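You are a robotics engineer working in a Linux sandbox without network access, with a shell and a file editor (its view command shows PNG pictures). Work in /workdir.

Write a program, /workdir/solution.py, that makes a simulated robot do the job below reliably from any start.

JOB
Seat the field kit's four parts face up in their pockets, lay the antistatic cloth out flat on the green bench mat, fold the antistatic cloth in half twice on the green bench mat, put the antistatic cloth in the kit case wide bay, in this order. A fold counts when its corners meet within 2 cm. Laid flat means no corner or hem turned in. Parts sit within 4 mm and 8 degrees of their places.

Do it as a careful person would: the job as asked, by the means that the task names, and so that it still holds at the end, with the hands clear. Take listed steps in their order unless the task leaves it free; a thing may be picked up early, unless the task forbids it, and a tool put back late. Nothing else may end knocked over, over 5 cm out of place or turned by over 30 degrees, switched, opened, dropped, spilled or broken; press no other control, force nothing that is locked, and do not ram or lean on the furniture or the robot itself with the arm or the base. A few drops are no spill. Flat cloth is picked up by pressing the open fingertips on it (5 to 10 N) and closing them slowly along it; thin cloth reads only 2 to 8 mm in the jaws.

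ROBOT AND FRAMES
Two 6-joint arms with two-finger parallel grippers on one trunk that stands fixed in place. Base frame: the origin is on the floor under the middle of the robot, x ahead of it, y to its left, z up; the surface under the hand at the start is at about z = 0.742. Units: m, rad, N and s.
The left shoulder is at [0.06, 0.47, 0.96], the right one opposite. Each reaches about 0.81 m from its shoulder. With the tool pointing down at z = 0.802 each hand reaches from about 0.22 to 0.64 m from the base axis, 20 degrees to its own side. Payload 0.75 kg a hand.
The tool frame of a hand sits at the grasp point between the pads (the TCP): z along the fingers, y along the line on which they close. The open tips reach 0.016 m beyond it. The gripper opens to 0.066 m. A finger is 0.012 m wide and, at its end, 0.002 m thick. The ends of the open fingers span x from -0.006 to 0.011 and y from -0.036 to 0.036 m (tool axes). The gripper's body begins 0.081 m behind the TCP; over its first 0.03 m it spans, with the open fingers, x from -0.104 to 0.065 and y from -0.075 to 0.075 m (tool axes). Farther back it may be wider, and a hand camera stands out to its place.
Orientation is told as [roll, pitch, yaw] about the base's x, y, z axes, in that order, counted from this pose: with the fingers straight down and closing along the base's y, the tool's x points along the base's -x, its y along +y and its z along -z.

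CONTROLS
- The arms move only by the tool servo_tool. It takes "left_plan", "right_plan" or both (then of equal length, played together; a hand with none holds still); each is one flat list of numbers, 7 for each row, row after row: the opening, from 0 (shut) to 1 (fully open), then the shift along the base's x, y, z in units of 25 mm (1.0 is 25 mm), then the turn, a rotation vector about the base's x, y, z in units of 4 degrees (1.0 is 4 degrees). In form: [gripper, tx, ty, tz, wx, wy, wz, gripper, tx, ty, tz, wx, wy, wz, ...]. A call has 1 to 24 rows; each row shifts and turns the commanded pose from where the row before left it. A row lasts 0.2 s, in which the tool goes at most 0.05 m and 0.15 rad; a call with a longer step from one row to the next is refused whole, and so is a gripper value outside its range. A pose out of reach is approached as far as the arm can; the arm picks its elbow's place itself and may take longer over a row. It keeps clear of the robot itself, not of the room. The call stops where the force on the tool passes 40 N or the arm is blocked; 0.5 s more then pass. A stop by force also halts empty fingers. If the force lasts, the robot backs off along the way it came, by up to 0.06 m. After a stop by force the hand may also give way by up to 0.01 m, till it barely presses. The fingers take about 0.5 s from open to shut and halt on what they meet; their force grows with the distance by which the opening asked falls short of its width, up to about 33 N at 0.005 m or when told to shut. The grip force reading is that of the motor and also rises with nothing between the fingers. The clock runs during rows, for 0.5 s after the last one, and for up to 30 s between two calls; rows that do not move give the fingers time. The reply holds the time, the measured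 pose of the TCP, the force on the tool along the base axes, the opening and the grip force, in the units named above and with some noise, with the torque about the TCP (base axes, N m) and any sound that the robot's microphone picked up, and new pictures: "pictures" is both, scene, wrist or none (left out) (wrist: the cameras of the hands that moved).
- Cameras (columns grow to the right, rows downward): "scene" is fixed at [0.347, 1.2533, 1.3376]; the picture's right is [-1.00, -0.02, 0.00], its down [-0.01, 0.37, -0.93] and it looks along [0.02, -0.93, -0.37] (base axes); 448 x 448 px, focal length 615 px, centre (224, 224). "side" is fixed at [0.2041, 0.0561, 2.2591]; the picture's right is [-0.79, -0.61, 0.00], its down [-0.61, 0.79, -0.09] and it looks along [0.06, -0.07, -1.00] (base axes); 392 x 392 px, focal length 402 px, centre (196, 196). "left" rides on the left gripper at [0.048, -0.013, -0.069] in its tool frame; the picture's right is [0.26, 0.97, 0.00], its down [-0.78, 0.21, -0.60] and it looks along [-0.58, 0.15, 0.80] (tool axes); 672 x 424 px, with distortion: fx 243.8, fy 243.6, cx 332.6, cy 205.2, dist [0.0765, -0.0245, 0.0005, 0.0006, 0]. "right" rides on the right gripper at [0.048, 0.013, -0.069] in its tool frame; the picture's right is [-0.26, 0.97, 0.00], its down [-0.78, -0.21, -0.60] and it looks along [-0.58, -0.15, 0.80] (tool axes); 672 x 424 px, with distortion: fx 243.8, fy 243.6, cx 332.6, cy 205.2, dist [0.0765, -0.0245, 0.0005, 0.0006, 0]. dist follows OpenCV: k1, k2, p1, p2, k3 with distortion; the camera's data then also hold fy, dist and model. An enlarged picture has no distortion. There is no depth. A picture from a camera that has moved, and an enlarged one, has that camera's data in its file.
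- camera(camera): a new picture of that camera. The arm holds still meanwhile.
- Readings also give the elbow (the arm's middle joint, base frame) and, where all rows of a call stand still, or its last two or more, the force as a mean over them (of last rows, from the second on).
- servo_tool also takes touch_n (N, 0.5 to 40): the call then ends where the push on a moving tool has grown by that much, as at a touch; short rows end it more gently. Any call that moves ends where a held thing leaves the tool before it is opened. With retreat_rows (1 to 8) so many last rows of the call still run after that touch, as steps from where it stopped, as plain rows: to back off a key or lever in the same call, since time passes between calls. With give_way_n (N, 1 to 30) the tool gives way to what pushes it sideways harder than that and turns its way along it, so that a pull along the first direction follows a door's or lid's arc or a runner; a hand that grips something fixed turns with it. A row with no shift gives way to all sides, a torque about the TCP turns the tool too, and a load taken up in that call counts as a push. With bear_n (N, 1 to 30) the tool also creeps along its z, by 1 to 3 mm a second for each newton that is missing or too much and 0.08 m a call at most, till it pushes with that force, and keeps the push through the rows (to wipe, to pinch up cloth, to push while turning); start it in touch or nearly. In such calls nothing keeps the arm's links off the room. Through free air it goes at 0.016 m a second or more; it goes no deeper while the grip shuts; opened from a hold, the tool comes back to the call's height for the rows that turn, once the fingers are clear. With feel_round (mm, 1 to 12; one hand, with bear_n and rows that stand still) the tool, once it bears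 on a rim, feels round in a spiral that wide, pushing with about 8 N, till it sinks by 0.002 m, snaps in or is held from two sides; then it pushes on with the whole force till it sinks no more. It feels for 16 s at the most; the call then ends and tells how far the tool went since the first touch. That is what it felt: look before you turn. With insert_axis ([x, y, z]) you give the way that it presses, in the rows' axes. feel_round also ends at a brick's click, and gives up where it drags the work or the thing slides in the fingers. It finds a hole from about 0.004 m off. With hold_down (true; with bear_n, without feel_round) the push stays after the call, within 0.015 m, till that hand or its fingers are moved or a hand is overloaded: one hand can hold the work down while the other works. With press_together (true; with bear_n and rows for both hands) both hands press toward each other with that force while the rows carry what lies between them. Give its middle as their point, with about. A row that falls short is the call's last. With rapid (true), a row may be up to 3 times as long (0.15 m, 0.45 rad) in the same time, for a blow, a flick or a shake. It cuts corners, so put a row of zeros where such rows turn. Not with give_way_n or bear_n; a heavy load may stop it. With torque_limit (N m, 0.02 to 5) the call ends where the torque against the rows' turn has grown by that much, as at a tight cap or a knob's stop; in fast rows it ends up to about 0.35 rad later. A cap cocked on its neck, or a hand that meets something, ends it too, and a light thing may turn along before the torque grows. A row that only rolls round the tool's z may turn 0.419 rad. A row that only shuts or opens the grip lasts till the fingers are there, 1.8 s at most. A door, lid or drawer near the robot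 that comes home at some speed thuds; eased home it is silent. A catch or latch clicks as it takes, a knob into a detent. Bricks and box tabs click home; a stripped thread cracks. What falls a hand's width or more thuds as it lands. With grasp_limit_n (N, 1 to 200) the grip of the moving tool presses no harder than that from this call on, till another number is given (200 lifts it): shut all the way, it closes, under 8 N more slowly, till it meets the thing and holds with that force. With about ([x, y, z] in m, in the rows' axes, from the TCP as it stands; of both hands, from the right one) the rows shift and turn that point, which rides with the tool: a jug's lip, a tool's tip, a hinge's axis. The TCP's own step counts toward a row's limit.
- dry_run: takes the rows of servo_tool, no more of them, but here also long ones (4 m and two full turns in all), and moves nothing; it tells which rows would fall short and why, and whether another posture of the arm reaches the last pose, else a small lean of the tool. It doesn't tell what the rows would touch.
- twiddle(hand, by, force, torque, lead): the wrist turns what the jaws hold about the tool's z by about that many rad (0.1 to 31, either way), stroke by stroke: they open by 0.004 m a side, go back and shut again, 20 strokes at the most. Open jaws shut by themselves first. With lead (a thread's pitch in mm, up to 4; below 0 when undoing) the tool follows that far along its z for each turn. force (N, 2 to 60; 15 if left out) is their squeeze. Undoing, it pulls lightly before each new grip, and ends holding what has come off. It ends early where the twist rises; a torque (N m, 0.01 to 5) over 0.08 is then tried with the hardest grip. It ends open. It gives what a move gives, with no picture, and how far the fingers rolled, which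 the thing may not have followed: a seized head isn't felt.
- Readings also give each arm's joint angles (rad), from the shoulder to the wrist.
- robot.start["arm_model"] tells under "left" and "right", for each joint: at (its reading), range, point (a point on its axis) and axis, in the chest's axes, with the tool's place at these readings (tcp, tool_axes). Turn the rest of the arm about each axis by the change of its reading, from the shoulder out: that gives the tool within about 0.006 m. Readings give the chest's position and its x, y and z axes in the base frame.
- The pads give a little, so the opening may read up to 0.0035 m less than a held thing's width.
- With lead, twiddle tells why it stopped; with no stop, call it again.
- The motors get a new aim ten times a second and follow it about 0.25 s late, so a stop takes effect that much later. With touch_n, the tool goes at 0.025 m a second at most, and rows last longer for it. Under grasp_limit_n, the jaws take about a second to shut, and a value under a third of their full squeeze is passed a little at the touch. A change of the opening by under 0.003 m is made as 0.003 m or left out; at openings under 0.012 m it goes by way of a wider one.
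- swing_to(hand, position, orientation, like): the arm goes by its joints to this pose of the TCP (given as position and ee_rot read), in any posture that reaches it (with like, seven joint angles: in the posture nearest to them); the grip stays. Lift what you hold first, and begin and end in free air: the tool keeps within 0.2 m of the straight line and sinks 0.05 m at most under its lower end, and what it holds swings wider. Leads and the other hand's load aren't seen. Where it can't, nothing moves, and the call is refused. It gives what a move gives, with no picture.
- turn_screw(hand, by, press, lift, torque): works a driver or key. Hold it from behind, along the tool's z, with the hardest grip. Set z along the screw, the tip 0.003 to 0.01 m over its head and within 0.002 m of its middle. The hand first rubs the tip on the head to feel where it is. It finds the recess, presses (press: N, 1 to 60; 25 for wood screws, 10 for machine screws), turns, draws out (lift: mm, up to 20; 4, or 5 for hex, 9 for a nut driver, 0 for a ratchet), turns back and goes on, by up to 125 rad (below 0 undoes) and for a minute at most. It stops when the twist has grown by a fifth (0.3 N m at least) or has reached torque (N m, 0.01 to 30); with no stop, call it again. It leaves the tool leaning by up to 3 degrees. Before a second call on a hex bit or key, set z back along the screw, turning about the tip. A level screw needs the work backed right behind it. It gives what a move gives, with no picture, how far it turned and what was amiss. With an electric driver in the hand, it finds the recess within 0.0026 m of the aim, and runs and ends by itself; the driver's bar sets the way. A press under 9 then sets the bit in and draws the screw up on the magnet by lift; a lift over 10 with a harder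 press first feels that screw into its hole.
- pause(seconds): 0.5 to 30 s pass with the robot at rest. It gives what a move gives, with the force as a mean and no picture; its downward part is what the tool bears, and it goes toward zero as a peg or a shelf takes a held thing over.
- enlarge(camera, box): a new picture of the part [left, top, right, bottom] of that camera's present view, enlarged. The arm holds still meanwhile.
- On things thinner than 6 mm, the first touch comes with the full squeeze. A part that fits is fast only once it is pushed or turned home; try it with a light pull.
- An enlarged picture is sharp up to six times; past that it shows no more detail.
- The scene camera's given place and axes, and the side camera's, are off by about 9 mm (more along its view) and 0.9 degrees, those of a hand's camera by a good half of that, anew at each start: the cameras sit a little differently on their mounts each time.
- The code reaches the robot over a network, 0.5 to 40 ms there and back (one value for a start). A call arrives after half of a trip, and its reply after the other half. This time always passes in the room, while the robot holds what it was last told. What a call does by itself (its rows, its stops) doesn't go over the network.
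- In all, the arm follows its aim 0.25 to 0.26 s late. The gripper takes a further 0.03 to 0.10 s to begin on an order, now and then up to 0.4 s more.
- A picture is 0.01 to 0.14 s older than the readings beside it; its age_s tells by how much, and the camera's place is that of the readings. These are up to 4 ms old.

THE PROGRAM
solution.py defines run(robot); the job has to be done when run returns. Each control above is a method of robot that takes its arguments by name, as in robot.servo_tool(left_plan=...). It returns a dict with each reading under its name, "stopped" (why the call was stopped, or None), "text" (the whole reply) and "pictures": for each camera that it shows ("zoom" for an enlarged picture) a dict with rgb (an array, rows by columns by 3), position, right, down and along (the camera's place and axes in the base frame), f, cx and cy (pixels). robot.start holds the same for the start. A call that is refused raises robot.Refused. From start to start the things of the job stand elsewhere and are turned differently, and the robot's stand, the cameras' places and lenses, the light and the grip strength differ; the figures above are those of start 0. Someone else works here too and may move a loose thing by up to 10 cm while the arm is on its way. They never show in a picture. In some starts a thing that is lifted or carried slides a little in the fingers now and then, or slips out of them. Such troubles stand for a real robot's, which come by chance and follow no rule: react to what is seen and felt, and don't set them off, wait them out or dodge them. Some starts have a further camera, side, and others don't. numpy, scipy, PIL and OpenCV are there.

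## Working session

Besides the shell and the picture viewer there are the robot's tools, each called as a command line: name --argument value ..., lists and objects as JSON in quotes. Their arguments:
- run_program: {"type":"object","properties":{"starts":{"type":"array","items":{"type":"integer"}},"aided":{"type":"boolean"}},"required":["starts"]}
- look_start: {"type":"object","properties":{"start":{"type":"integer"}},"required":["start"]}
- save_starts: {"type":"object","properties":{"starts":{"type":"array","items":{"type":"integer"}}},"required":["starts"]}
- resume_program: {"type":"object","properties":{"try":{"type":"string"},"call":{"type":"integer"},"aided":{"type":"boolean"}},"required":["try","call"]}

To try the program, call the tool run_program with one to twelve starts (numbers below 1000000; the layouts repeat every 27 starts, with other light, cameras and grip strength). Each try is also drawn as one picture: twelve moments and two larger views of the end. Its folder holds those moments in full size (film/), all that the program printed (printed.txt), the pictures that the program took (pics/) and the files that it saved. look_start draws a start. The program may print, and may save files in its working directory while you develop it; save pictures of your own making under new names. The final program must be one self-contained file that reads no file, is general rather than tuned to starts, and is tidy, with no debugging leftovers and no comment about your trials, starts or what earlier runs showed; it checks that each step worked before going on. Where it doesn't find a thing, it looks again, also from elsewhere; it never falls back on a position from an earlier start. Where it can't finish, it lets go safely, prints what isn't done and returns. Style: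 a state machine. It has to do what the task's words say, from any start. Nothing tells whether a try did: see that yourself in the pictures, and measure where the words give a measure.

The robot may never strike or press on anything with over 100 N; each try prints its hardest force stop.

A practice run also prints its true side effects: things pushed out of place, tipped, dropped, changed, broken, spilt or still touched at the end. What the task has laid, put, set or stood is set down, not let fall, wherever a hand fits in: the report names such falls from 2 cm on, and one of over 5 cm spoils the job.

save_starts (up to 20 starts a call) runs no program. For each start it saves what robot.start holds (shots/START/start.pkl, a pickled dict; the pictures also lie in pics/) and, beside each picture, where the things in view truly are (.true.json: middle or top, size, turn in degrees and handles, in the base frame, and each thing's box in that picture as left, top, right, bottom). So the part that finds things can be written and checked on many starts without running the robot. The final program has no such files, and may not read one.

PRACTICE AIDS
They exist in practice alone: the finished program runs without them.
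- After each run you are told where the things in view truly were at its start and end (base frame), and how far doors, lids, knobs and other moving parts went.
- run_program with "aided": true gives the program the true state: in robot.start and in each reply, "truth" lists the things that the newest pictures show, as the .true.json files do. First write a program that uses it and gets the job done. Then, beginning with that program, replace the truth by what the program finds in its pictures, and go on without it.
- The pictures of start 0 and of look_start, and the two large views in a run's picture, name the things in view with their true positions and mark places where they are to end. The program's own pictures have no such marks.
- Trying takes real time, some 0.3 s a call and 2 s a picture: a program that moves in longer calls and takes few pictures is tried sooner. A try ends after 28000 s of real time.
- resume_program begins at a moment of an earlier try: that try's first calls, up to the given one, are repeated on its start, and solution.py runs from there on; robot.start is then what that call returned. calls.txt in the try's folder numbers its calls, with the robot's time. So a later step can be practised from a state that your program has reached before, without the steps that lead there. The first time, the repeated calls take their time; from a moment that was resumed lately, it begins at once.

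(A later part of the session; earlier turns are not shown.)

```bash
cd /workdir; cat src/50_pinch.py src/70_fold.py
```

```text
# ---------------------------------------------------------------- taking up cloth

GRIPPER_BODY = np.array([[x, y * side, -0.097] for x, y in ((-0.104, 0.04), (0.0, 0.075), (0.065, 0.05)) for side in (1, -1)])
LEAST_HAND_GAP = 0.012
EMPTY_JAWS = 0.0012
PRESS_ON_CLOTH = 6.5
KIT_HEIGHT = 0.042


def leaned(axes, towards, angle):
    """The tool with its body leaning towards a level direction."""
    return turn(np.cross(UP, at(unit(towards), 0)) * angle) @ axes


def outside(frame, points, half, centre=0.0):
    """How far the points lie outside an oblong; negative within it."""
    return (abs(frame.to_local(points)[..., :2] - centre) - half).max(-1)


def headroom(mat, tip, axes):
    """How far the gripper's body stays above the bench, and above the case with the parts in it."""
    points = tip + GRIPPER_BODY @ axes.T
    return (points[:, 2] - mat.level - KIT_HEIGHT * (outside(mat.case, points, CASE.size[:2] / 2) < 0.025)).min()


def bare_for_fingers(mat, points):
    return bool(np.all((outside(mat.case, points, CASE.size[:2] / 2) > 0.012) | (outside(mat.case, points, BAY_HALF, BAY_CENTRE) < -0.012)))


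def within_reach(arm, tip, yaw, mat, leans=()):
    """The pose nearest to the wanted one that the arm reaches with the gripper's body clear."""
    bearing = arm.bearing(tip)
    outwards = direction(bearing)
    changes = sorted(itertools.product(np.arange(-0.6, 1.5, 0.05), (0, 0.3, 0.6, 1.0)), key=lambda c: abs(c[0]) + c[1])
    for shortfall in np.arange(0, 0.4, 0.01):
        for tilt, untwist in changes:
            axes = tool_axes(bearing + np.clip(yaw - bearing, untwist - 2.9, 2.9 - untwist))
            for towards, angle in (*leans, (-outwards, tilt)):
                axes = leaned(axes, towards, angle)
            point = tip - at(outwards, 0) * shortfall
            rise = max(0, 0.008 - headroom(mat, point, axes))
            if rise < 0.012 + shortfall and arm.reaches(point + rise * UP, axes):
                return point + rise * UP, axes
    raise Trouble("the %s hand can't get there" % arm.name)


def shifted(arm, shift):
    """The tool's pose moved by the shift, leaning back or falling short as its reach demands."""
    tip, axes = arm.pose()
    outwards = direction(arm.bearing(tip))
    for shortfall, tilt in itertools.product(np.arange(0, 0.1, 0.01), np.arange(0, 0.3, 0.05)):
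        pose = tip + shift - at(outwards, 0) * shortfall, leaned(axes, -outwards, tilt)
        if arm.reaches(*pose):
            return pose
    return tip + shift, axes


class Pinch:
    """Cloth is taken at an edge: the inner finger lands a bite inside it and the outer one a margin outside.

    With a margin the outer finger sweeps the edge up, with all its layers, while the inner one stays put.
    Without one both fingers stand on the cloth and gather its top layer.
    """

    def __init__(self, edge, inward, bite, margin=0.006, shove=0.0):
        self.edge, self.inward, self.bite, self.margin = edge, unit(inward), bite, margin
        self.scoops, self.shove = margin > 0, shove
        self.opening = self.yaw = self.tilt = self.closing = self.pose = self.held = self.spot = self.depth = None

    def plan(self, arm, mat, lean=0.0):
        """Finds a pose with both fingertips on the level and room to press. Tells whether there is one."""
        bearing = arm.bearing(self.edge)
        off_line = wrap(bearing - heading(self.inward) - np.pi / 2, np.pi)
        choices = itertools.product(np.arange(0, min(0.7, abs(off_line)) + 0.01, 0.1),
                                    np.arange(lean, 0.76, 0.05))
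        for twist, tilt in sorted(choices, key=lambda choice: 2 * choice[0] + choice[1]):
            self.yaw = bearing - off_line + twist * np.sign(off_line)
            self.closing = direction(heading(self.inward) + twist * np.sign(off_line))
            margin = self.margin + 0.005 * np.tan(twist) * self.scoops
            self.opening = self.bite + margin
            tip, axes = at(self.edge + self.closing * (self.bite - margin) / 2, mat.level), tool_axes(self.yaw, tilt)
            if (all(arm.reaches(tip + axes[:, 2] * depth, axes) for depth in (0.02, -0.05))
                    and arm.joints_for(tip, axes)[2] > 0.62 and headroom(mat, tip, axes) > 0.006
                    and bare_for_fingers(mat, self.edge + np.outer([-margin, self.bite], self.closing))):
                self.pose, self.tilt = (tip + 0.006 * UP, leaned(axes, -self.closing, self.roll(0))), tilt
                return True
        return False

    def roll(self, share):
        """The lean that keeps the outer finger on the mat when this share of the opening is closed."""
        return self.scoops * min((X.thick - X.sink * share) / (self.opening * (1 - share) + 0.002), X.maxroll)

    def roll_rows(self, arm, angle, shift=np.zeros(3), count=2):
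        spin = np.cross(at(self.closing, 0), UP) * angle
        return [(arm.opening, (shift + 1e-4 * UP - np.cross(spin, self.pose[1] @ arm.TIP)) / count, spin / count)] * count

    def slide(self):
        return at(self.closing, 0) * self.opening / 2 * self.scoops


def plan_pinches(rig, mat, pinches, least_lean=0.0):
    """Plans the pinches so that the two grippers stay apart. Tells whether that works."""
    for lean in np.arange(least_lean, 0.72, 0.05):
        if not all(pinch.plan(arm, mat, lean) for arm, pinch in pinches.items()):
            return False
        poses = [[(pinches[arm].pose[0] + shift, pinches[arm].pose[1]) for shift in (0.03 * UP, pinches[arm].slide())]
                 if arm in pinches else [arm.pose()] for arm in rig.arms]
        if min(hand_gap(*pair) for pair in itertools.product(*poses)) > LEAST_HAND_GAP:
            return True
    return False


def close_on_cloth(rig, pinches):
    """Presses the open fingers down, then in turns slides each tool as its pinch asks and shuts it a little."""
    force = X.force
    start = {arm: arm.pose()[0] for arm in pinches}
    rig.grip({arm: arm.opening for arm in pinches}, 7, bear_n=force)
    pressed = {arm: arm.pose()[0] for arm in pinches}  # dev
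    led = {arm: np.zeros(3) for arm in pinches}
    count = int(np.ceil(max(pinch.opening for pinch in pinches.values()) / X.step))
    track = {arm: [] for arm in pinches}  # dev

    def slid(arm):
        return (arm.pose()[0] - start[arm]) * [1, 1, 0]
    for step in range(count - 1):
        for attempt in range(X.attempts):
            rows = {}
            for arm, pinch in pinches.items():
                way = at(pinch.closing, 0)
                behind = way * pinch.shove + pinch.slide() * (step + 1) / (count - 0.5) - slid(arm)
                lead = np.clip(behind @ way, 0, 0.006) * way + X.across * (behind - (behind @ way) * way)
                if attempt and np.linalg.norm(lead) < 0.002:
                    continue
                lead += way * X.lead * pinch.scoops * (step == 0)
                led[arm] += lead
                roll = pinch.roll((step + 0.5) / count) - pinch.roll(max(step - 0.5, 0) / count)
                rows[arm] = pinch.roll_rows(arm, roll * (not attempt), lead)
            if rows and rig.shift(rows, bear_n=force):
                led = {arm: slid(arm) for arm in pinches}
                rig.grip({arm: arm.opening for arm in pinches}, 4, bear_n=force)
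        rig.shift({arm: [(pinch.opening * (1 - (step + 1) / count) * (step < count - 2), np.zeros(3))]
                   for arm, pinch in pinches.items()}, **X.pics)
        for arm in pinches: track[arm].append(int(round(slid(arm)[:2] @ pinches[arm].closing * 1e3)))  # dev
    for arm, pinch in pinches.items():
        pinch.held = arm.pose()[0][:2]
        pinch.spot = start[arm][:2] + pinch.closing * pinch.opening / 2
        pinch.depth = (pinch.spot - pinch.edge) @ pinch.closing
        log('slid', arm.name, (pressed[arm] - start[arm])[:2] @ pinch.closing, slid(arm)[:2] @ pinch.closing, pinch.opening / 2 + pinch.shove, 'across', cross(pinch.closing, slid(arm)), X.force, X.thick, pinch.depth, track[arm])
    rig.shift({arm: [(0, at(0.6 * (slid(arm) - led[arm]), 0.008))] + [(0, 3e-5 * UP)] * 2 for arm in pinches})


def take_up(rig, mat, choices, lift=0.035, lean=0.0):
    """Tries each arm's pinches in turn till all hold cloth. Returns the pinches that hold, or None."""
    waiting, held = {arm: list(pinches) for arm, pinches in choices.items()}, {}
    heights = 0.09, 0.025
    while waiting and all(waiting.values()):
        pinches = {arm: rest.pop(0) for arm, rest in waiting.items()}
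        if X.vary: X.force, X.thick = X.vary()  # dev
        if not plan_pinches(rig, mat, pinches, lean):
            log('no pose')
            break

        def above(height):
            return {arm: (pinch.pose[0] + height * UP, pinch.pose[1]) for arm, pinch in pinches.items()}
        for arm, pinch in pinches.items():
            arm.opening, arm.yaw = pinch.opening, pinch.yaw
            draw([(pinch.pose[0][:2], arm.yaw, pinch.opening)])
        if rig.move({arm: [above(height)[arm] for height in heights] for arm in pinches}, 0.2):
            break
        heights = 0.025,
        rig.settle(above(0.018), 0.002, 2)
        rig.move({arm: [pose] for arm, pose in above(0).items()}, 0.06)
        rig.settle(above(0), 0.0015, 4)
        close_on_cloth(rig, pinches)
        rig.move({arm: [(at(pinch.held, mat.level + lift), pinch.pose[1])] for arm, pinch in pinches.items()}, 0.06)
        for arm, pinch in pinches.items():
            log('P', arm.name, 'scoop' if pinch.scoops else 'ridge', pinch.bite, 'tilt %.2f' % np.arccos(-pinch.pose[1][2, 2]), arm.gap, 'OK' if arm.gap > EMPTY_JAWS else 'fail')
            if arm.gap > EMPTY_JAWS:
                held[arm] = pinch
                del waiting[arm]
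    if waiting:
        let_go(rig, list(choices))
        return None
    return held


def let_go(rig, arms, away=(0.0, 0.0), opening=0.028, clear=0.012):
    """Opens the fingers while drawing them away from the cloth's edge, and lifts the hands once they are clear of it."""
    for arm in arms:
        arm.opening = opening
    rig.move({arm: [shifted(arm, at(away, 0) * 0.012)] for arm in arms}, 0.03)
    rig.grip({arm: opening for arm in arms})
    rig.move({arm: [shifted(arm, at(away, 0) * clear + height * UP) for height in (0.02, 0.07)] for arm in arms}, 0.12)


class Pair:
    """Both hands with cloth between them, moved as one. Its angle is that of the line from right to left."""

    def __init__(self, rig, mat, held):
        self.rig, self.mat = rig, mat
        left, right = (held[arm].held for arm in rig.arms)
        self.centre, self.span = (left + right) / 2, distance(left, right)
        self.angle = np.pi / 2 + wrap(heading(left - right) - np.pi / 2)
        self.twists = {arm: arm.yaw - self.angle for arm in rig.arms}

    def poses(self, centre, height, angle, pitch=(0.0, 0.0), splay=(0.0, 0.0), turns=(0.0, 0.0)):
        """Pitch leans the tools' bodies to the left of the line; splay leans them apart, more so where needed."""
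        along = direction(angle)
        for more in np.arange(0, 1.0, 0.1):
            poses = {arm: within_reach(arm, at(centre + along * arm.side * self.span / 2, self.mat.level + height),
                                       angle + self.twists[arm] + own_turn, self.mat,
                                       [(along * arm.side, own_splay + more), (left_of(along), own_pitch)])
                     for arm, own_pitch, own_splay, own_turn in zip(self.rig.arms, pitch, splay, turns)}
            if hand_gap(*poses.values()) > LEAST_HAND_GAP:
                return poses
        raise Trouble("the hands have no room side by side")

    def carry(self, stations, speed):
        poses = [self.poses(*station) for station in stations]
        stop = self.rig.move({arm: [pose[arm] for pose in poses] for arm in self.rig.arms}, speed)
        if stop:
            raise Trouble("carrying the cloth: " + stop)
        if min(arm.gap for arm in self.rig.arms) < EMPTY_JAWS:
            raise Trouble("the cloth slipped out of a hand")

    def arrive(self, *station):
        poses = self.poses(*station)
        self.rig.move({arm: [pose] for arm, pose in poses.items()}, 0.05)
        self.rig.settle(poses, 0.0015, 4)


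def put_cloth_down(rig, mat):
    """Whatever cloth the hands still hold is brought over the mat, lowered and let go."""
    holding = [arm for arm in rig.arms if arm.opening == 0 and arm.gap > EMPTY_JAWS]
    empty = [arm for arm in rig.arms if arm not in holding]
    for arm in empty:
        arm.opening = FULL_OPENING
        rig.move({arm: [shifted(arm, 0.06 * UP)]})
        rig.move({arm: [parked(arm)]})
    if holding:
        tips = np.array([arm.pose()[0] for arm in holding])
        middle = tips.mean(0)
        over = at(np.clip(middle[:2], mat.centre - [0.1, 0.1], mat.centre + [0.0, 0.05]), middle[2]) - middle
        for shift in (over, (mat.level + 0.025 - tips[:, 2].min()) * UP):
            rig.move({arm: [shifted(arm, shift)] for arm in holding}, 0.1)
        let_go(rig, holding)


# ---------------------------------------------------------------- folding

def free_corner(view, mat, guess, outwards):
    """The cloth's corner that lies on the mat near the guess and points outwards, or None if it isn't in view."""
    chart = Chart(guess - 0.075, guess + 0.075, mat.level + 0.002, 0.0007)
    rgb, shown = chart.draw(view)
    cloth = grow(shrink(cloth_mask(rgb) & shown, 1), 1)
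    cells = np.vstack([np.zeros((0, 2))] + [outline(patch) for patch in blobs(cloth, 600)])
    points = chart.places(cells)
    tip = np.argmax(points @ outwards) if len(cells) else None
    cv2.imwrite('c%d.png' % len(W.robot.log), np.uint8(np.clip(rgb * shown[..., None], 0, 255))[::-1, ::-1, ::-1])  # dev
    if tip is None or not shrink(np.pad(shown, 1), 5)[1:-1, 1:-1][tuple(cells[tip, ::-1].astype(int))]:
        return None
    return points[tip]


def layer_edges(view, mat, start, along, inward):
    """How far inward of a line the cloth's outline and its top layer's edge run.

    Seen aslant from outside, the top layer begins with a sharp rise in brightness. Where an edge arches
    up it seems farther in, so its outermost stretches count.
    """
    depths = np.arange(-0.03, 0.06, 0.0005)
    places = start + np.arange(0, 0.07, 0.001)[:, None, None] * along + depths[:, None] * inward
    rgb, shown = view.colours(np.dstack([places, np.full(places.shape[:2], mat.level + 0.003)]))
    cloth = shrink(cloth_mask(rgb) & shown, 1)
    bright = np.log(smooth(rgb[..., 0], 1.0) + 5)
    rise = (np.roll(bright, -2, 1) - np.roll(bright, 2, 1)) * (np.cumsum(cloth, 1) > 5) * shrink(shown, 4)
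    rise[:, -2:] = 0
    rims, rows = cloth.argmax(1), np.arange(len(cloth))
    usable = cloth.any(1) & shown[rows, np.maximum(rims - 6, 0)] & shown[rows, np.minimum(rims + 40, len(depths) - 1)]
    if usable.sum() < 20:
        raise Trouble("the cloth's edge isn't in view")
    edges = np.where(rise.max(1) > X.band, rise.argmax(1), rims)
    return [np.percentile(depths[found[usable]], 30) for found in (rims, edges)]


def corner_layers(rig, arm, mat, corner, ways):
    """Looks at a corner from outside. Tells how far inside it the outline and the top layer lie, along both ways in."""
    axes = tool_axes(heading(ways.sum(0)), 0.4)
    eye = at(corner + 0.01 * ways.sum(0), mat.level) - 0.2 * axes @ unit([-0.18, 0, 1])
    arm.opening = FULL_OPENING
    rig.travel({arm: (eye + axes @ (arm.TIP - arm.mount[0]), axes)})
    view = rig.look(arm)
    first = layer_edges(view, mat, corner + 0.025 * ways[1], ways[1], ways[0])
    second = layer_edges(view, mat, corner + (max(first[1], 0) + 0.015) * ways[0], ways[0], ways[1])
    log('layers', arm.name, np.array([first, second]).T.ravel() * 1e3, corner, ways[0], K())
    return np.array([first, second]).T


def rub(rig, arm, mat, spot, shift, force):
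    """Presses the fingertips lightly on the top layer and slides it by the shift."""
    tip, axes = within_reach(arm, at(spot, mat.level + 0.014), arm.yaw, mat)
    arm.opening = 0.014
    rig.move({arm: [(tip + 0.03 * UP, axes), (tip, axes)]}, 0.12)
    rig.move({arm: [(tip - 0.014 * UP, axes)]}, 0.03)
    rig.grip({arm: arm.opening}, 6, bear_n=force)
    start, led = arm.pose()[0], np.zeros(3)
    for _ in range(12):
        behind = at(shift - (arm.pose()[0] - start)[:2], 0)
        if behind[:2] @ unit(shift) < 0.0015:
            break
        lead = behind * min(0.8, 0.006 / np.linalg.norm(behind))
        led += lead
        rig.shift({arm: [(arm.opening, lead / 2)] * 2}, bear_n=force)
    slid = (arm.pose()[0] - start) * [1, 1, 0]
    rig.shift({arm: [(arm.opening, 0.7 * (slid - led) + 0.004 * UP)] + [(arm.opening, 0.012 * UP)] * 3})
    log('rub', arm.name, shift * 1e3, slid * 1e3, led * 1e3, (start - tip) * 1e3)


def even_out(rig, mat, corners):
    """Draws the strip's top layer out till its corners lie on the lower ones. Tells whether they do."""
    along = unit(corners[rig.left] - corners[rig.right])
    good = 0
    for count, arm in enumerate((rig.left, rig.right) * 5):
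        ways = np.array([-left_of(along), -arm.side * along])
        rim, top = corner_layers(rig, arm, mat, corners[arm], ways)
        short = np.where(top - rim > 0.003, top - rim, np.minimum(rim + 0.003, 0)) - [0.001, X.shy * (arm is rig.left)]
        short[1] = max(short[1], 0)
        good = good + 1 if abs(short).max() < X.even else 0
        if good == 2:
            return True
        if not good:
            arm.yaw = heading(ways.sum(0))
            rub(rig, arm, mat, corners[arm] + (np.maximum(top, rim) + 0.028) @ ways, -short @ ways, X.rub + 0.3 * count)
    return False


def fold_once(rig, mat, shape):
    """Hangs the cloth from its near hem, lays the free half down and brings the hem back onto its end.

    Returns where the free half's corners lie.
    """
    left, right = rig.arms
    corners = dict(zip(rig.arms, shape.corners()))
    along = unit(corners[left] - corners[right])
    held = take_up(rig, mat, {
        arm: [Pinch(shape.edge_near(corners[arm] - arm.side * X.inset1 * along)[0], -left_of(along), bite)
              for bite in (0.022, 0.028, 0.034)] for arm in rig.arms})
    if not held:
        raise Trouble("the hem can't be taken up")
    pair = Pair(rig, mat, held)
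    insets = {arm: arm.side * (corners[arm] - held[arm].spot) @ along for arm in rig.arms}
    pair.span = span = distance(held[left].spot, held[right].spot) + X.stretch
    depth = CLOTH_SIDE - np.mean([pinch.depth for pinch in held.values()])
    place = Frame(mat.near + 0.025, np.clip(-0.14, mat.right + 0.195, mat.left - 0.195), 0)
    body = pair.centre - 0.08 * left_of(along)

    def station(forward, height, pitch=0.0, aside=0.0):
        return place.to_base([forward, aside]), height, np.pi / 2, (pitch, pitch)
    pair.carry([((pair.centre + body) / 2, 0.12, pair.angle), (body, 0.25, pair.angle), (body, depth + 0.03, pair.angle),
                station(-0.035, depth + 0.03)], 0.14)
    rig.grip({left: 0, right: 0}, 3)
    pair.carry([station(-0.035, depth + 0.005), station(0.055, depth - 0.03), station(0.195, 0.21, 0.35), station(0.265, 0.11, X.rev)], 0.1)
    ends, found = {arm: place.to_base([0, arm.side * CLOTH_SIDE / 2]) for arm in rig.arms}, {}
    pair.carry([station(0.17, 0.15, 0.3)], 0.1)
    for arm, aside in itertools.product(rig.arms, (0.03, 0.06)):
        if found.get(arm) is None:
            pair.carry([station(0.08, 0.135, 0.1, arm.side * aside)], 0.1)
            found[arm] = free_corner(rig.look(arm), mat, ends[arm], np.array([-1, arm.side]))
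    log('ends', found[left], found[right], K())
    if found[left] is None or found[right] is None:
        raise Trouble("the cloth's free corners aren't to be seen")
    along = unit(found[left] - found[right])
    inward = -left_of(along)
    goals = {arm: found[arm] + (held[arm].depth + X.out1) * inward - arm.side * insets[arm] * along for arm in rig.arms}
    goal, angle = (goals[left] + goals[right]) / 2, heading(along)
    pair.span, pitch = np.clip(distance(goals[left], goals[right]), span - 0.006, span), (X.pitch1, X.pitch1)
    pair.carry([(goal + 0.045 * inward, 0.1, angle, (0.3, 0.3)), (goal + 0.015 * inward, 0.04, angle, pitch)], 0.08)
    pair.arrive(goal, 0.014, angle, pitch)
    peek(rig, right, 'placed1')  # dev
    let_go(rig, rig.arms, -inward)
    return found


def fold_again(rig, mat, shape):
    """Takes the strip's left end in the middle, with both layers, and turns it over onto the right end.

    Returns where the lowest layer's corner lies, and the ways into the packet from there.
    """
    arm = rig.right
    near_left, near_right, far_right, far_left = shape.corners()
    inward = unit(near_right - near_left)
    along = left_of(inward)
    X.pics = dict(pictures='wrist'); X.force = X.force2  # dev
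    edge = shape.edge_near(near_left + X.inset2 * along)[0]
    held = take_up(rig, mat, {arm: [Pinch(edge, inward, X.bite2, X.margin2)]}, 0.03)
    X.pics = {}; X.force = 5  # dev
    if not held:
        raise Trouble("the strip's end can't be taken up")
    grasp = held[arm]
    inset, depth = (grasp.spot - near_left) @ along, (grasp.spot - edge) @ inward
    goal = near_right + inset * along - (depth - X.out2) * inward
    yaw = heading(along)

    def station(share, height, lean):
        return within_reach(arm, at(grasp.held + share * (goal - grasp.held), mat.level + height), yaw, mat, [(inward, lean)])
    middle = at((near_right + far_right + near_left + far_left) / 4 + 0.05 * inward, mat.level + 0.04)  # dev
    for step in X.arc:
        if rig.move({arm: [station(*step)]}, 0.08) or arm.gap < EMPTY_JAWS:
            raise Trouble("the strip's end didn't come along")
        scene_zoom(rig, middle, 0.3); log('arc', step, arm.pose()[0], K())  # dev
    rig.settle({arm: station(*X.arc[-1])}, 0.0015, 4)
    log('placed', arm.pose()[0], goal, near_right, K())
    let_go(rig, [arm], inward, 0.022, 0.04)
    return near_right, np.array([along, -inward])


def stow(rig, mat, shape):
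    """Takes the packet by its closed corner and draws it low over the case's rim into the bay."""
    arm = rig.left
    corners = shape.corners()
    inward = unit(corners[1] - corners[3])
    edge = shape.edge_near(corners[3])[0]
    held = take_up(rig, mat, {arm: [Pinch(edge, inward, bite, 0.008) for bite in (X.biteC, X.biteC + 0.008)]})
    if not held:
        raise Trouble("the packet can't be taken up")
    start, bay = held[arm].held, mat.case.to_base(BAY_CENTRE)
    diagonal = direction(mat.case.yaw + np.pi / 4)
    goal = bay + diagonal * (distance(start, corners.mean(0)) + 0.004)
    stations = [(start + 0.03 * unit(goal - start), X.high * 0.7), (start + 0.09 * direction(X.way), X.high), (goal - 0.09 * diagonal, X.high),
                (goal - 0.03 * diagonal, 0.055), (goal, 0.022)]
    for point, height in stations:
        if rig.move({arm: [within_reach(arm, at(point, mat.level + height), arm.yaw, mat)]}, 0.08) or arm.gap < EMPTY_JAWS:
            raise Trouble("the packet didn't come along")
        scene_zoom(rig, arm.pose()[0] - 0.04 * UP - at(0.05 * diagonal, 0), 0.33); log('stow', K())  # dev
    let_go(rig, [arm], 0.3 * diagonal, 0.02)
    return bay


def is_strip(shape):
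    return 0.42 < shape.cover < 0.56


def is_packet(shape):
    return 0.2 < shape.cover < 0.33


def lies_in_bay(shape, mat):
    log('bay?', outside(mat.case, shape.points, BAY_HALF, BAY_CENTRE).max())
    return outside(mat.case, shape.points, BAY_HALF, BAY_CENTRE).max() < 0.008
```

```bash
cd /workdir; cat src/60_flatten.py src/80_job.py
```

```text
# ---------------------------------------------------------------- laying the cloth flat

def tip_pinches(tip, bite=0.028):
    return [Pinch(tip.point, tip.inward, bite), Pinch(tip.point, tip.inward, bite + 0.014)]


def top_layer_pinches(tip):
    return [Pinch(tip.point, tip.inward, 0.04 + inset, -inset) for inset in (0.004, 0.012, 0.02)]


def edge_pinches(shape, index, bites=(0.02, 0.028, 0.038)):
    return [Pinch(*shape.edge(index), bite) for bite in bites]


def assign_hands(rig, mat, one, other):
    """Which hand takes which list of pinches, or None if neither way works."""
    for left, right in sorted([(one, other), (other, one)], key=lambda pair: pair[1][0].edge[1] - pair[0][0].edge[1]):
        if (abs(wrap(heading(left[0].edge - right[0].edge) - np.pi / 2)) < 1.7
                and plan_pinches(rig, mat, {rig.left: left[0], rig.right: right[0]})):
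            return {rig.left: left, rig.right: right}
    return None


def hem_holds(rig, mat, shape, luck):
    """Two-handed holds on the straight edges that leave a square corner, the most promising first."""
    holds = []
    for tip, sense in itertools.product([tip for tip in shape.tips if tip.square], (1, -1)):
        last, end = shape.straight_from(tip, sense)
        length, bow = distance(tip.point, shape.point(last)), shape.bow(tip.index, last)
        if not 0.23 < length < 0.37:
            continue
        whole = bool(end and end.square and length > 0.31)
        inset = sense * (8 if whole else 10)
        hands = assign_hands(rig, mat, edge_pinches(shape, tip.index + inset),
                             tip_pinches(end) if end and end.angle < 1.3 else edge_pinches(shape, last - inset))
        if hands:
            skew = abs(wrap(heading(tip.point - shape.point(last)) - np.pi / 2, np.pi))
            holds.append((min(length, 0.335) + 0.04 * whole - bow - 0.04 * skew + luck.normal(0, 0.005), hands, whole and skew < 0.5))
    return [hold[1:] for hold in sorted(holds, key=lambda hold: -hold[0])]


def diagonal_hold(rig, mat, shape):
    """For cloth drawn out long: its leading end, and a hem a little way from the trailing corner."""
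    if shape.length < 0.37 or len(shape.tips) < 2:
        return None
    ends = max(itertools.combinations(shape.tips, 2), key=lambda pair: distance(pair[0].point, pair[1].point))
    trailing, leading = sorted(ends, key=lambda tip: tip.point[1])
    if not 1.0 < trailing.angle < 2.0:
        return None
    steps = max((shape.straight_from(trailing, sense)[0] - trailing.index for sense in (1, -1)), key=abs)
    index = trailing.index + np.sign(steps) * int(np.clip(abs(steps) - 3, 16, 40))
    return assign_hands(rig, mat, tip_pinches(leading), edge_pinches(shape, index))


def outlying_tip(rig, mat, shape, luck):
    """A corner that sticks out of the heap and that the right hand can take."""
    drawn = shape.centre[1] > mat.right
    tips = sorted(shape.tips, key=lambda tip: tip.angle - 6 * distance(tip.point, shape.centre)
                  + 8 * tip.point[1] * drawn + luck.normal(0, 0.25))
    tips += [Tip(index, *shape.edge(index), np.pi) for index in luck.integers(len(shape.points), size=12)]
    return next((tip for tip in tips if tip.point[1] > mat.right - 0.24 and tip_pinches(tip)[0].plan(rig.right, mat)), None)


def fetch_back(rig, mat, shape, luck):
    """Cloth that lies beyond the right hand's reach is lifted by the left and laid on the mat."""
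    arm = rig.left
    spots = shape.centre + luck.normal(0, 0.03, (30, 2))
    pinches = [Pinch(spot, left_of(direction(arm.bearing(spot))), 0.05, -0.005) for spot in spots if shape.holds(spot)]
    if not take_up(rig, mat, {arm: [pinch for pinch in pinches if pinch.plan(arm, mat)][:3]}):
        raise Trouble("the cloth can't be taken up")
    start, end = arm.pose()[0][:2], mat.centre + [-0.1, 0.02]
    if rig.move({arm: [within_reach(arm, at(point, mat.level + height), arm.yaw, mat) for point, height in
                       ((start, 0.15), (start, 0.33), (end + [0, 0.06], 0.33), (end + [0, 0.03], 0.15), (end, 0.03))]}, 0.15):
        raise Trouble("the cloth is caught")
    let_go(rig, [arm])
    return end


def draw_out(rig, mat, tip, pinches):
    """Lifts the cloth by one corner and draws it out over the mat, so that another corner trails."""
    arm = rig.right
    if not take_up(rig, mat, {arm: pinches}):
        return tip.point
    start, first_yaw = arm.pose()[0][:2], arm.yaw
    yaw = 0.5 + wrap(first_yaw + np.pi / 2 - heading(tip.inward) - 0.5, np.pi)
    top, end = mat.centre + [-0.09, -0.36], mat.centre + [-0.09, 0.18]

    def through(stations):
        return {arm: [within_reach(arm, at(point, mat.level + height), turned, mat) for point, height, turned in stations]}
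    stop = rig.move(through([(start, 0.15, first_yaw), ((start + top) / 2, 0.33, (first_yaw + yaw) / 2), (top, 0.46, yaw)]), 0.2)
    stop = stop or rig.grip({arm: 0}, 3) or rig.move(through(
        [(top + (end - top) * 0.87 * share, 0.45 - 0.41 * share, yaw) for share in (0.25, 0.5, 0.75, 1)] + [(end, 0.012, yaw)]), 0.15)
    if stop:
        raise Trouble("drawing the cloth out: " + stop)
    let_go(rig, [arm], (0, 1))
    return mat.centre + [-0.09, -0.05]


def hang(pair, centre, height):
    """Lifts the cloth clear of the bench and brings it square to the robot above the given point."""
    pair.carry([(pair.centre + (centre - pair.centre) * share, min(level, height), pair.angle + (np.pi / 2 - pair.angle) * share)
                for share, level in ((0.05, 0.13), (0.3, 0.25), (0.65, height), (1, height))], 0.17)
    pair.rig.grip({arm: 0 for arm in pair.rig.arms}, 3)


def lay_out(rig, mat, hands, depth, backwards=False):
    """Hangs the cloth from both hands and lays it down, drawing it smooth. Tells whether it was taken up."""
    held = take_up(rig, mat, hands)
    if not held:
        return False
    pair = Pair(rig, mat, held)
    y = mat.left - 0.025 - max(CLOTH_SIDE, pair.span + 0.02) / 2
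    first, last = (mat.near + depth + 0.07, mat.near + 0.045) if backwards else (mat.near - 0.005, mat.near + depth + 0.015)
    hang(pair, np.array([first, y]), depth + 0.05)
    stations = [(0, depth + 0.01), (0.3, depth * 0.73)]
    stations += [(0.6, depth * 0.38), (0.88, 0.04), (1, 0.012)] if backwards else [(0.6, depth * 0.48), (0.88, 0.08), (1, 0.04)]
    pair.carry([(np.array([first + (last - first) * share, y]), height, np.pi / 2) for share, height in stations], 0.12)
    let_go(rig, rig.arms, (np.sign(last - first), 0))
    return True


def lies_flat(shape, mat):
    corners = shape.corners()
    sides = np.linalg.norm(corners - np.roll(corners, 1, 0), axis=1)
    missing = max(np.linalg.norm(shape.points - corner, axis=1).min() for corner in corners)
    overhang = (abs(mat.to_local(corners)) - MAT_HALF).max()
    log('flat?', shape.cover, sides, missing, overhang)
    return shape.cover > 0.96 and sides.min() > CLOTH_SIDE - 0.014 and missing < 0.013 and overhang < 0.004


class Spreader:
    """Chooses and does the next move that opens the cloth further."""

    def __init__(self, rig, mat):
        self.rig, self.mat, self.luck = rig, mat, np.random.default_rng(0)
        self.best, self.idle, self.backwards, self.slanted = 0.0, 0, False, False

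    def step(self, shape):
        """Returns where the cloth should lie afterwards."""
        rig, mat = self.rig, self.mat
        if shape.points[:, 1].max() > mat.left + 0.08:
            return fetch_back(rig, mat, shape, self.luck)
        self.idle = 0 if shape.cover > min(self.best + 0.04, 0.8) else self.idle + 1
        self.best = max(self.best, shape.cover)
        holds = hem_holds(rig, mat, shape, self.luck) if shape.cover > 0.38 else []
        diagonal = None if holds or (self.slanted and shape.cover < 0.42) else diagonal_hold(rig, mat, shape)
        self.slanted = bool(diagonal)
        if self.idle > 3 or not (holds or diagonal):
            self.best, self.idle = (0.0, 0) if self.idle > 3 else (self.best, self.idle)
            tag('drag')  # dev
            tip = outlying_tip(rig, mat, shape, self.luck)
            if tip is None:
                return fetch_back(rig, mat, shape, self.luck)
            return draw_out(rig, mat, tip, tip_pinches(tip) + top_layer_pinches(tip)[1:2])
        hands, clean = holds[0] if holds else (diagonal, False)
        self.backwards = clean and shape.cover > 0.88 and not self.backwards
        tag('back' if self.backwards else 'hem' if holds else 'kite')  # dev
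        laid = lay_out(rig, mat, hands, CLOTH_SIDE - 0.02 if holds else 0.28, self.backwards)
        return mat.centre + [-0.05, 0] if laid else shape.centre

    def unfold(self, shape):
        """Opens a poor fold by lifting the top layer at its open corner."""
        self.best, self.idle, self.backwards = 0.0, 0, False
        tip = min(shape.tips, key=lambda tip: distance(tip.point, shape.corners()[1]))
        tag('unfold')  # dev
        return draw_out(self.rig, self.mat, tip, top_layer_pinches(tip))


# ---------------------------------------------------------------- the state machine

class Job:
    """Each state does or checks one step and returns the next state. After trouble the hands let go and look anew."""

    MOST_VISITS = {"calibrate": 4, "seat_part": 14, "check_kit": 6, "spread": 70, "fold_once": 10, "fold_again": 9, "stow": 5}
    STEPS = ("seating the parts", "laying the cloth flat", "folding it once", "folding it again", "stowing it")

    def __init__(self, robot):
        self.robot, self.rig = robot, Rig(robot)
        self.mat = self.kit = self.spreader = self.shape = self.guess = None
        self.loose, self.steps_done, self.visits = list(PARTS), 0, {}

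    def run(self):
        state = self.calibrate
        while state:
            name = state.__name__
            self.visits[name] = self.visits.get(name, 0) + 1
            if self.visits[name] > self.MOST_VISITS.get(name, 80):
                break
            log('STATE', name)
            try:
                state = state()
            except (Trouble, self.robot.Refused) as trouble:
                print("%s: %s" % (name, str(trouble)[:70]))
                log('TROUBLE', trouble)
                state = self.recover(state)
        self.clear_hands()
        print("not done: " + ", ".join(self.STEPS[self.steps_done:]) if self.steps_done < len(self.STEPS) else "done")

    def recover(self, state):
        """Sets down what the hands hold. Returns the state that takes a fresh look."""
        at_kit = state in (self.seat_part, self.check_kit)
        try:
            if at_kit:
                self.kit.put_back(self.loose[0] if self.loose else None)
            elif self.mat:
                put_cloth_down(self.rig, self.mat)
        except (Trouble, self.robot.Refused) as trouble:
            print("letting go: %s" % trouble)
        return state if at_kit or not self.mat else self.check_cloth

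    def clear_hands(self):
        for arm in self.rig.arms:
            arm.opening = FULL_OPENING
            if arm.pose()[0][2] < BENCH_HEIGHT + 0.12:
                self.rig.move({arm: [shifted(arm, 0.1 * UP)]})
            self.rig.move({arm: [parked(arm)]})

    def calibrate(self):
        self.mat = survey(self.rig, 0.15 * np.sin(2 * (self.visits["calibrate"] - 1)))
        self.kit, self.spreader = Kit(self.rig, self.mat), Spreader(self.rig, self.mat)
        self.guess = self.mat.centre + [-0.03, -0.35]
        W.mat = self.mat; log('mat', self.mat.numbers(), self.mat.level)  # dev
        return self.seat_part

    def seat_part(self):
        self.kit.locate(self.loose)
        if self.kit.seat(self.loose[0]):
            self.loose.pop(0)
        return self.seat_part if self.loose else self.check_kit

    def check_kit(self):
        self.loose = self.kit.unseated()
        self.mat.case = self.kit.case.frame()
        W.hist.append('P%d' % self.visits.get('seat_part', 0)); log('KIT', [rel(p) for p in PARTS])  # dev
        if self.loose:
            return self.seat_part
        self.steps_done = max(self.steps_done, 1)
        return self.check_cloth

    def check_cloth(self):
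        """Goes on from the furthest step that the cloth's shape bears out."""
        shape = self.shape = see_cloth(self.rig, self.mat, self.guess)
        self.guess = shape.centre
        report(self)  # dev
        if self.steps_done >= 4 and is_packet(shape):
            if lies_in_bay(shape, self.mat):
                self.steps_done = 5
                return None
            return self.stow if shape.centre[1] < self.mat.left - 0.05 else None
        if self.steps_done == 3 and is_strip(shape):
            return self.fold_again
        folded, self.steps_done = self.steps_done >= 3 and shape.cover < 0.6, 1
        if shape.cover > 0.8 and lies_flat(shape, self.mat):
            self.steps_done = 2
            return self.fold_once
        return self.unfold if folded and shape.centre[1] < self.mat.left - 0.05 else self.spread

    def spread(self):
        self.guess = self.spreader.step(self.shape)
        return self.check_cloth

    def unfold(self):
        self.guess = self.spreader.unfold(self.shape)
        return self.check_cloth

    def fold_once(self):
        tag('fold1')  # dev
        self.guess, self.steps_done = fold_once(self.rig, self.mat, self.shape), 3
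        tag('F1')  # dev
        return self.check_cloth

    def fold_again(self):
        tag('fold2')  # dev
        self.guess, self.steps_done = fold_again(self.rig, self.mat, self.shape), 4
        tag('F2')  # dev
        return self.check_cloth

    def stow(self):
        tag('stow')  # dev
        self.guess = stow(self.rig, self.mat, self.shape)
        tag('ST')  # dev
        return self.check_cloth


def run(robot):
    Job(robot).run()
```

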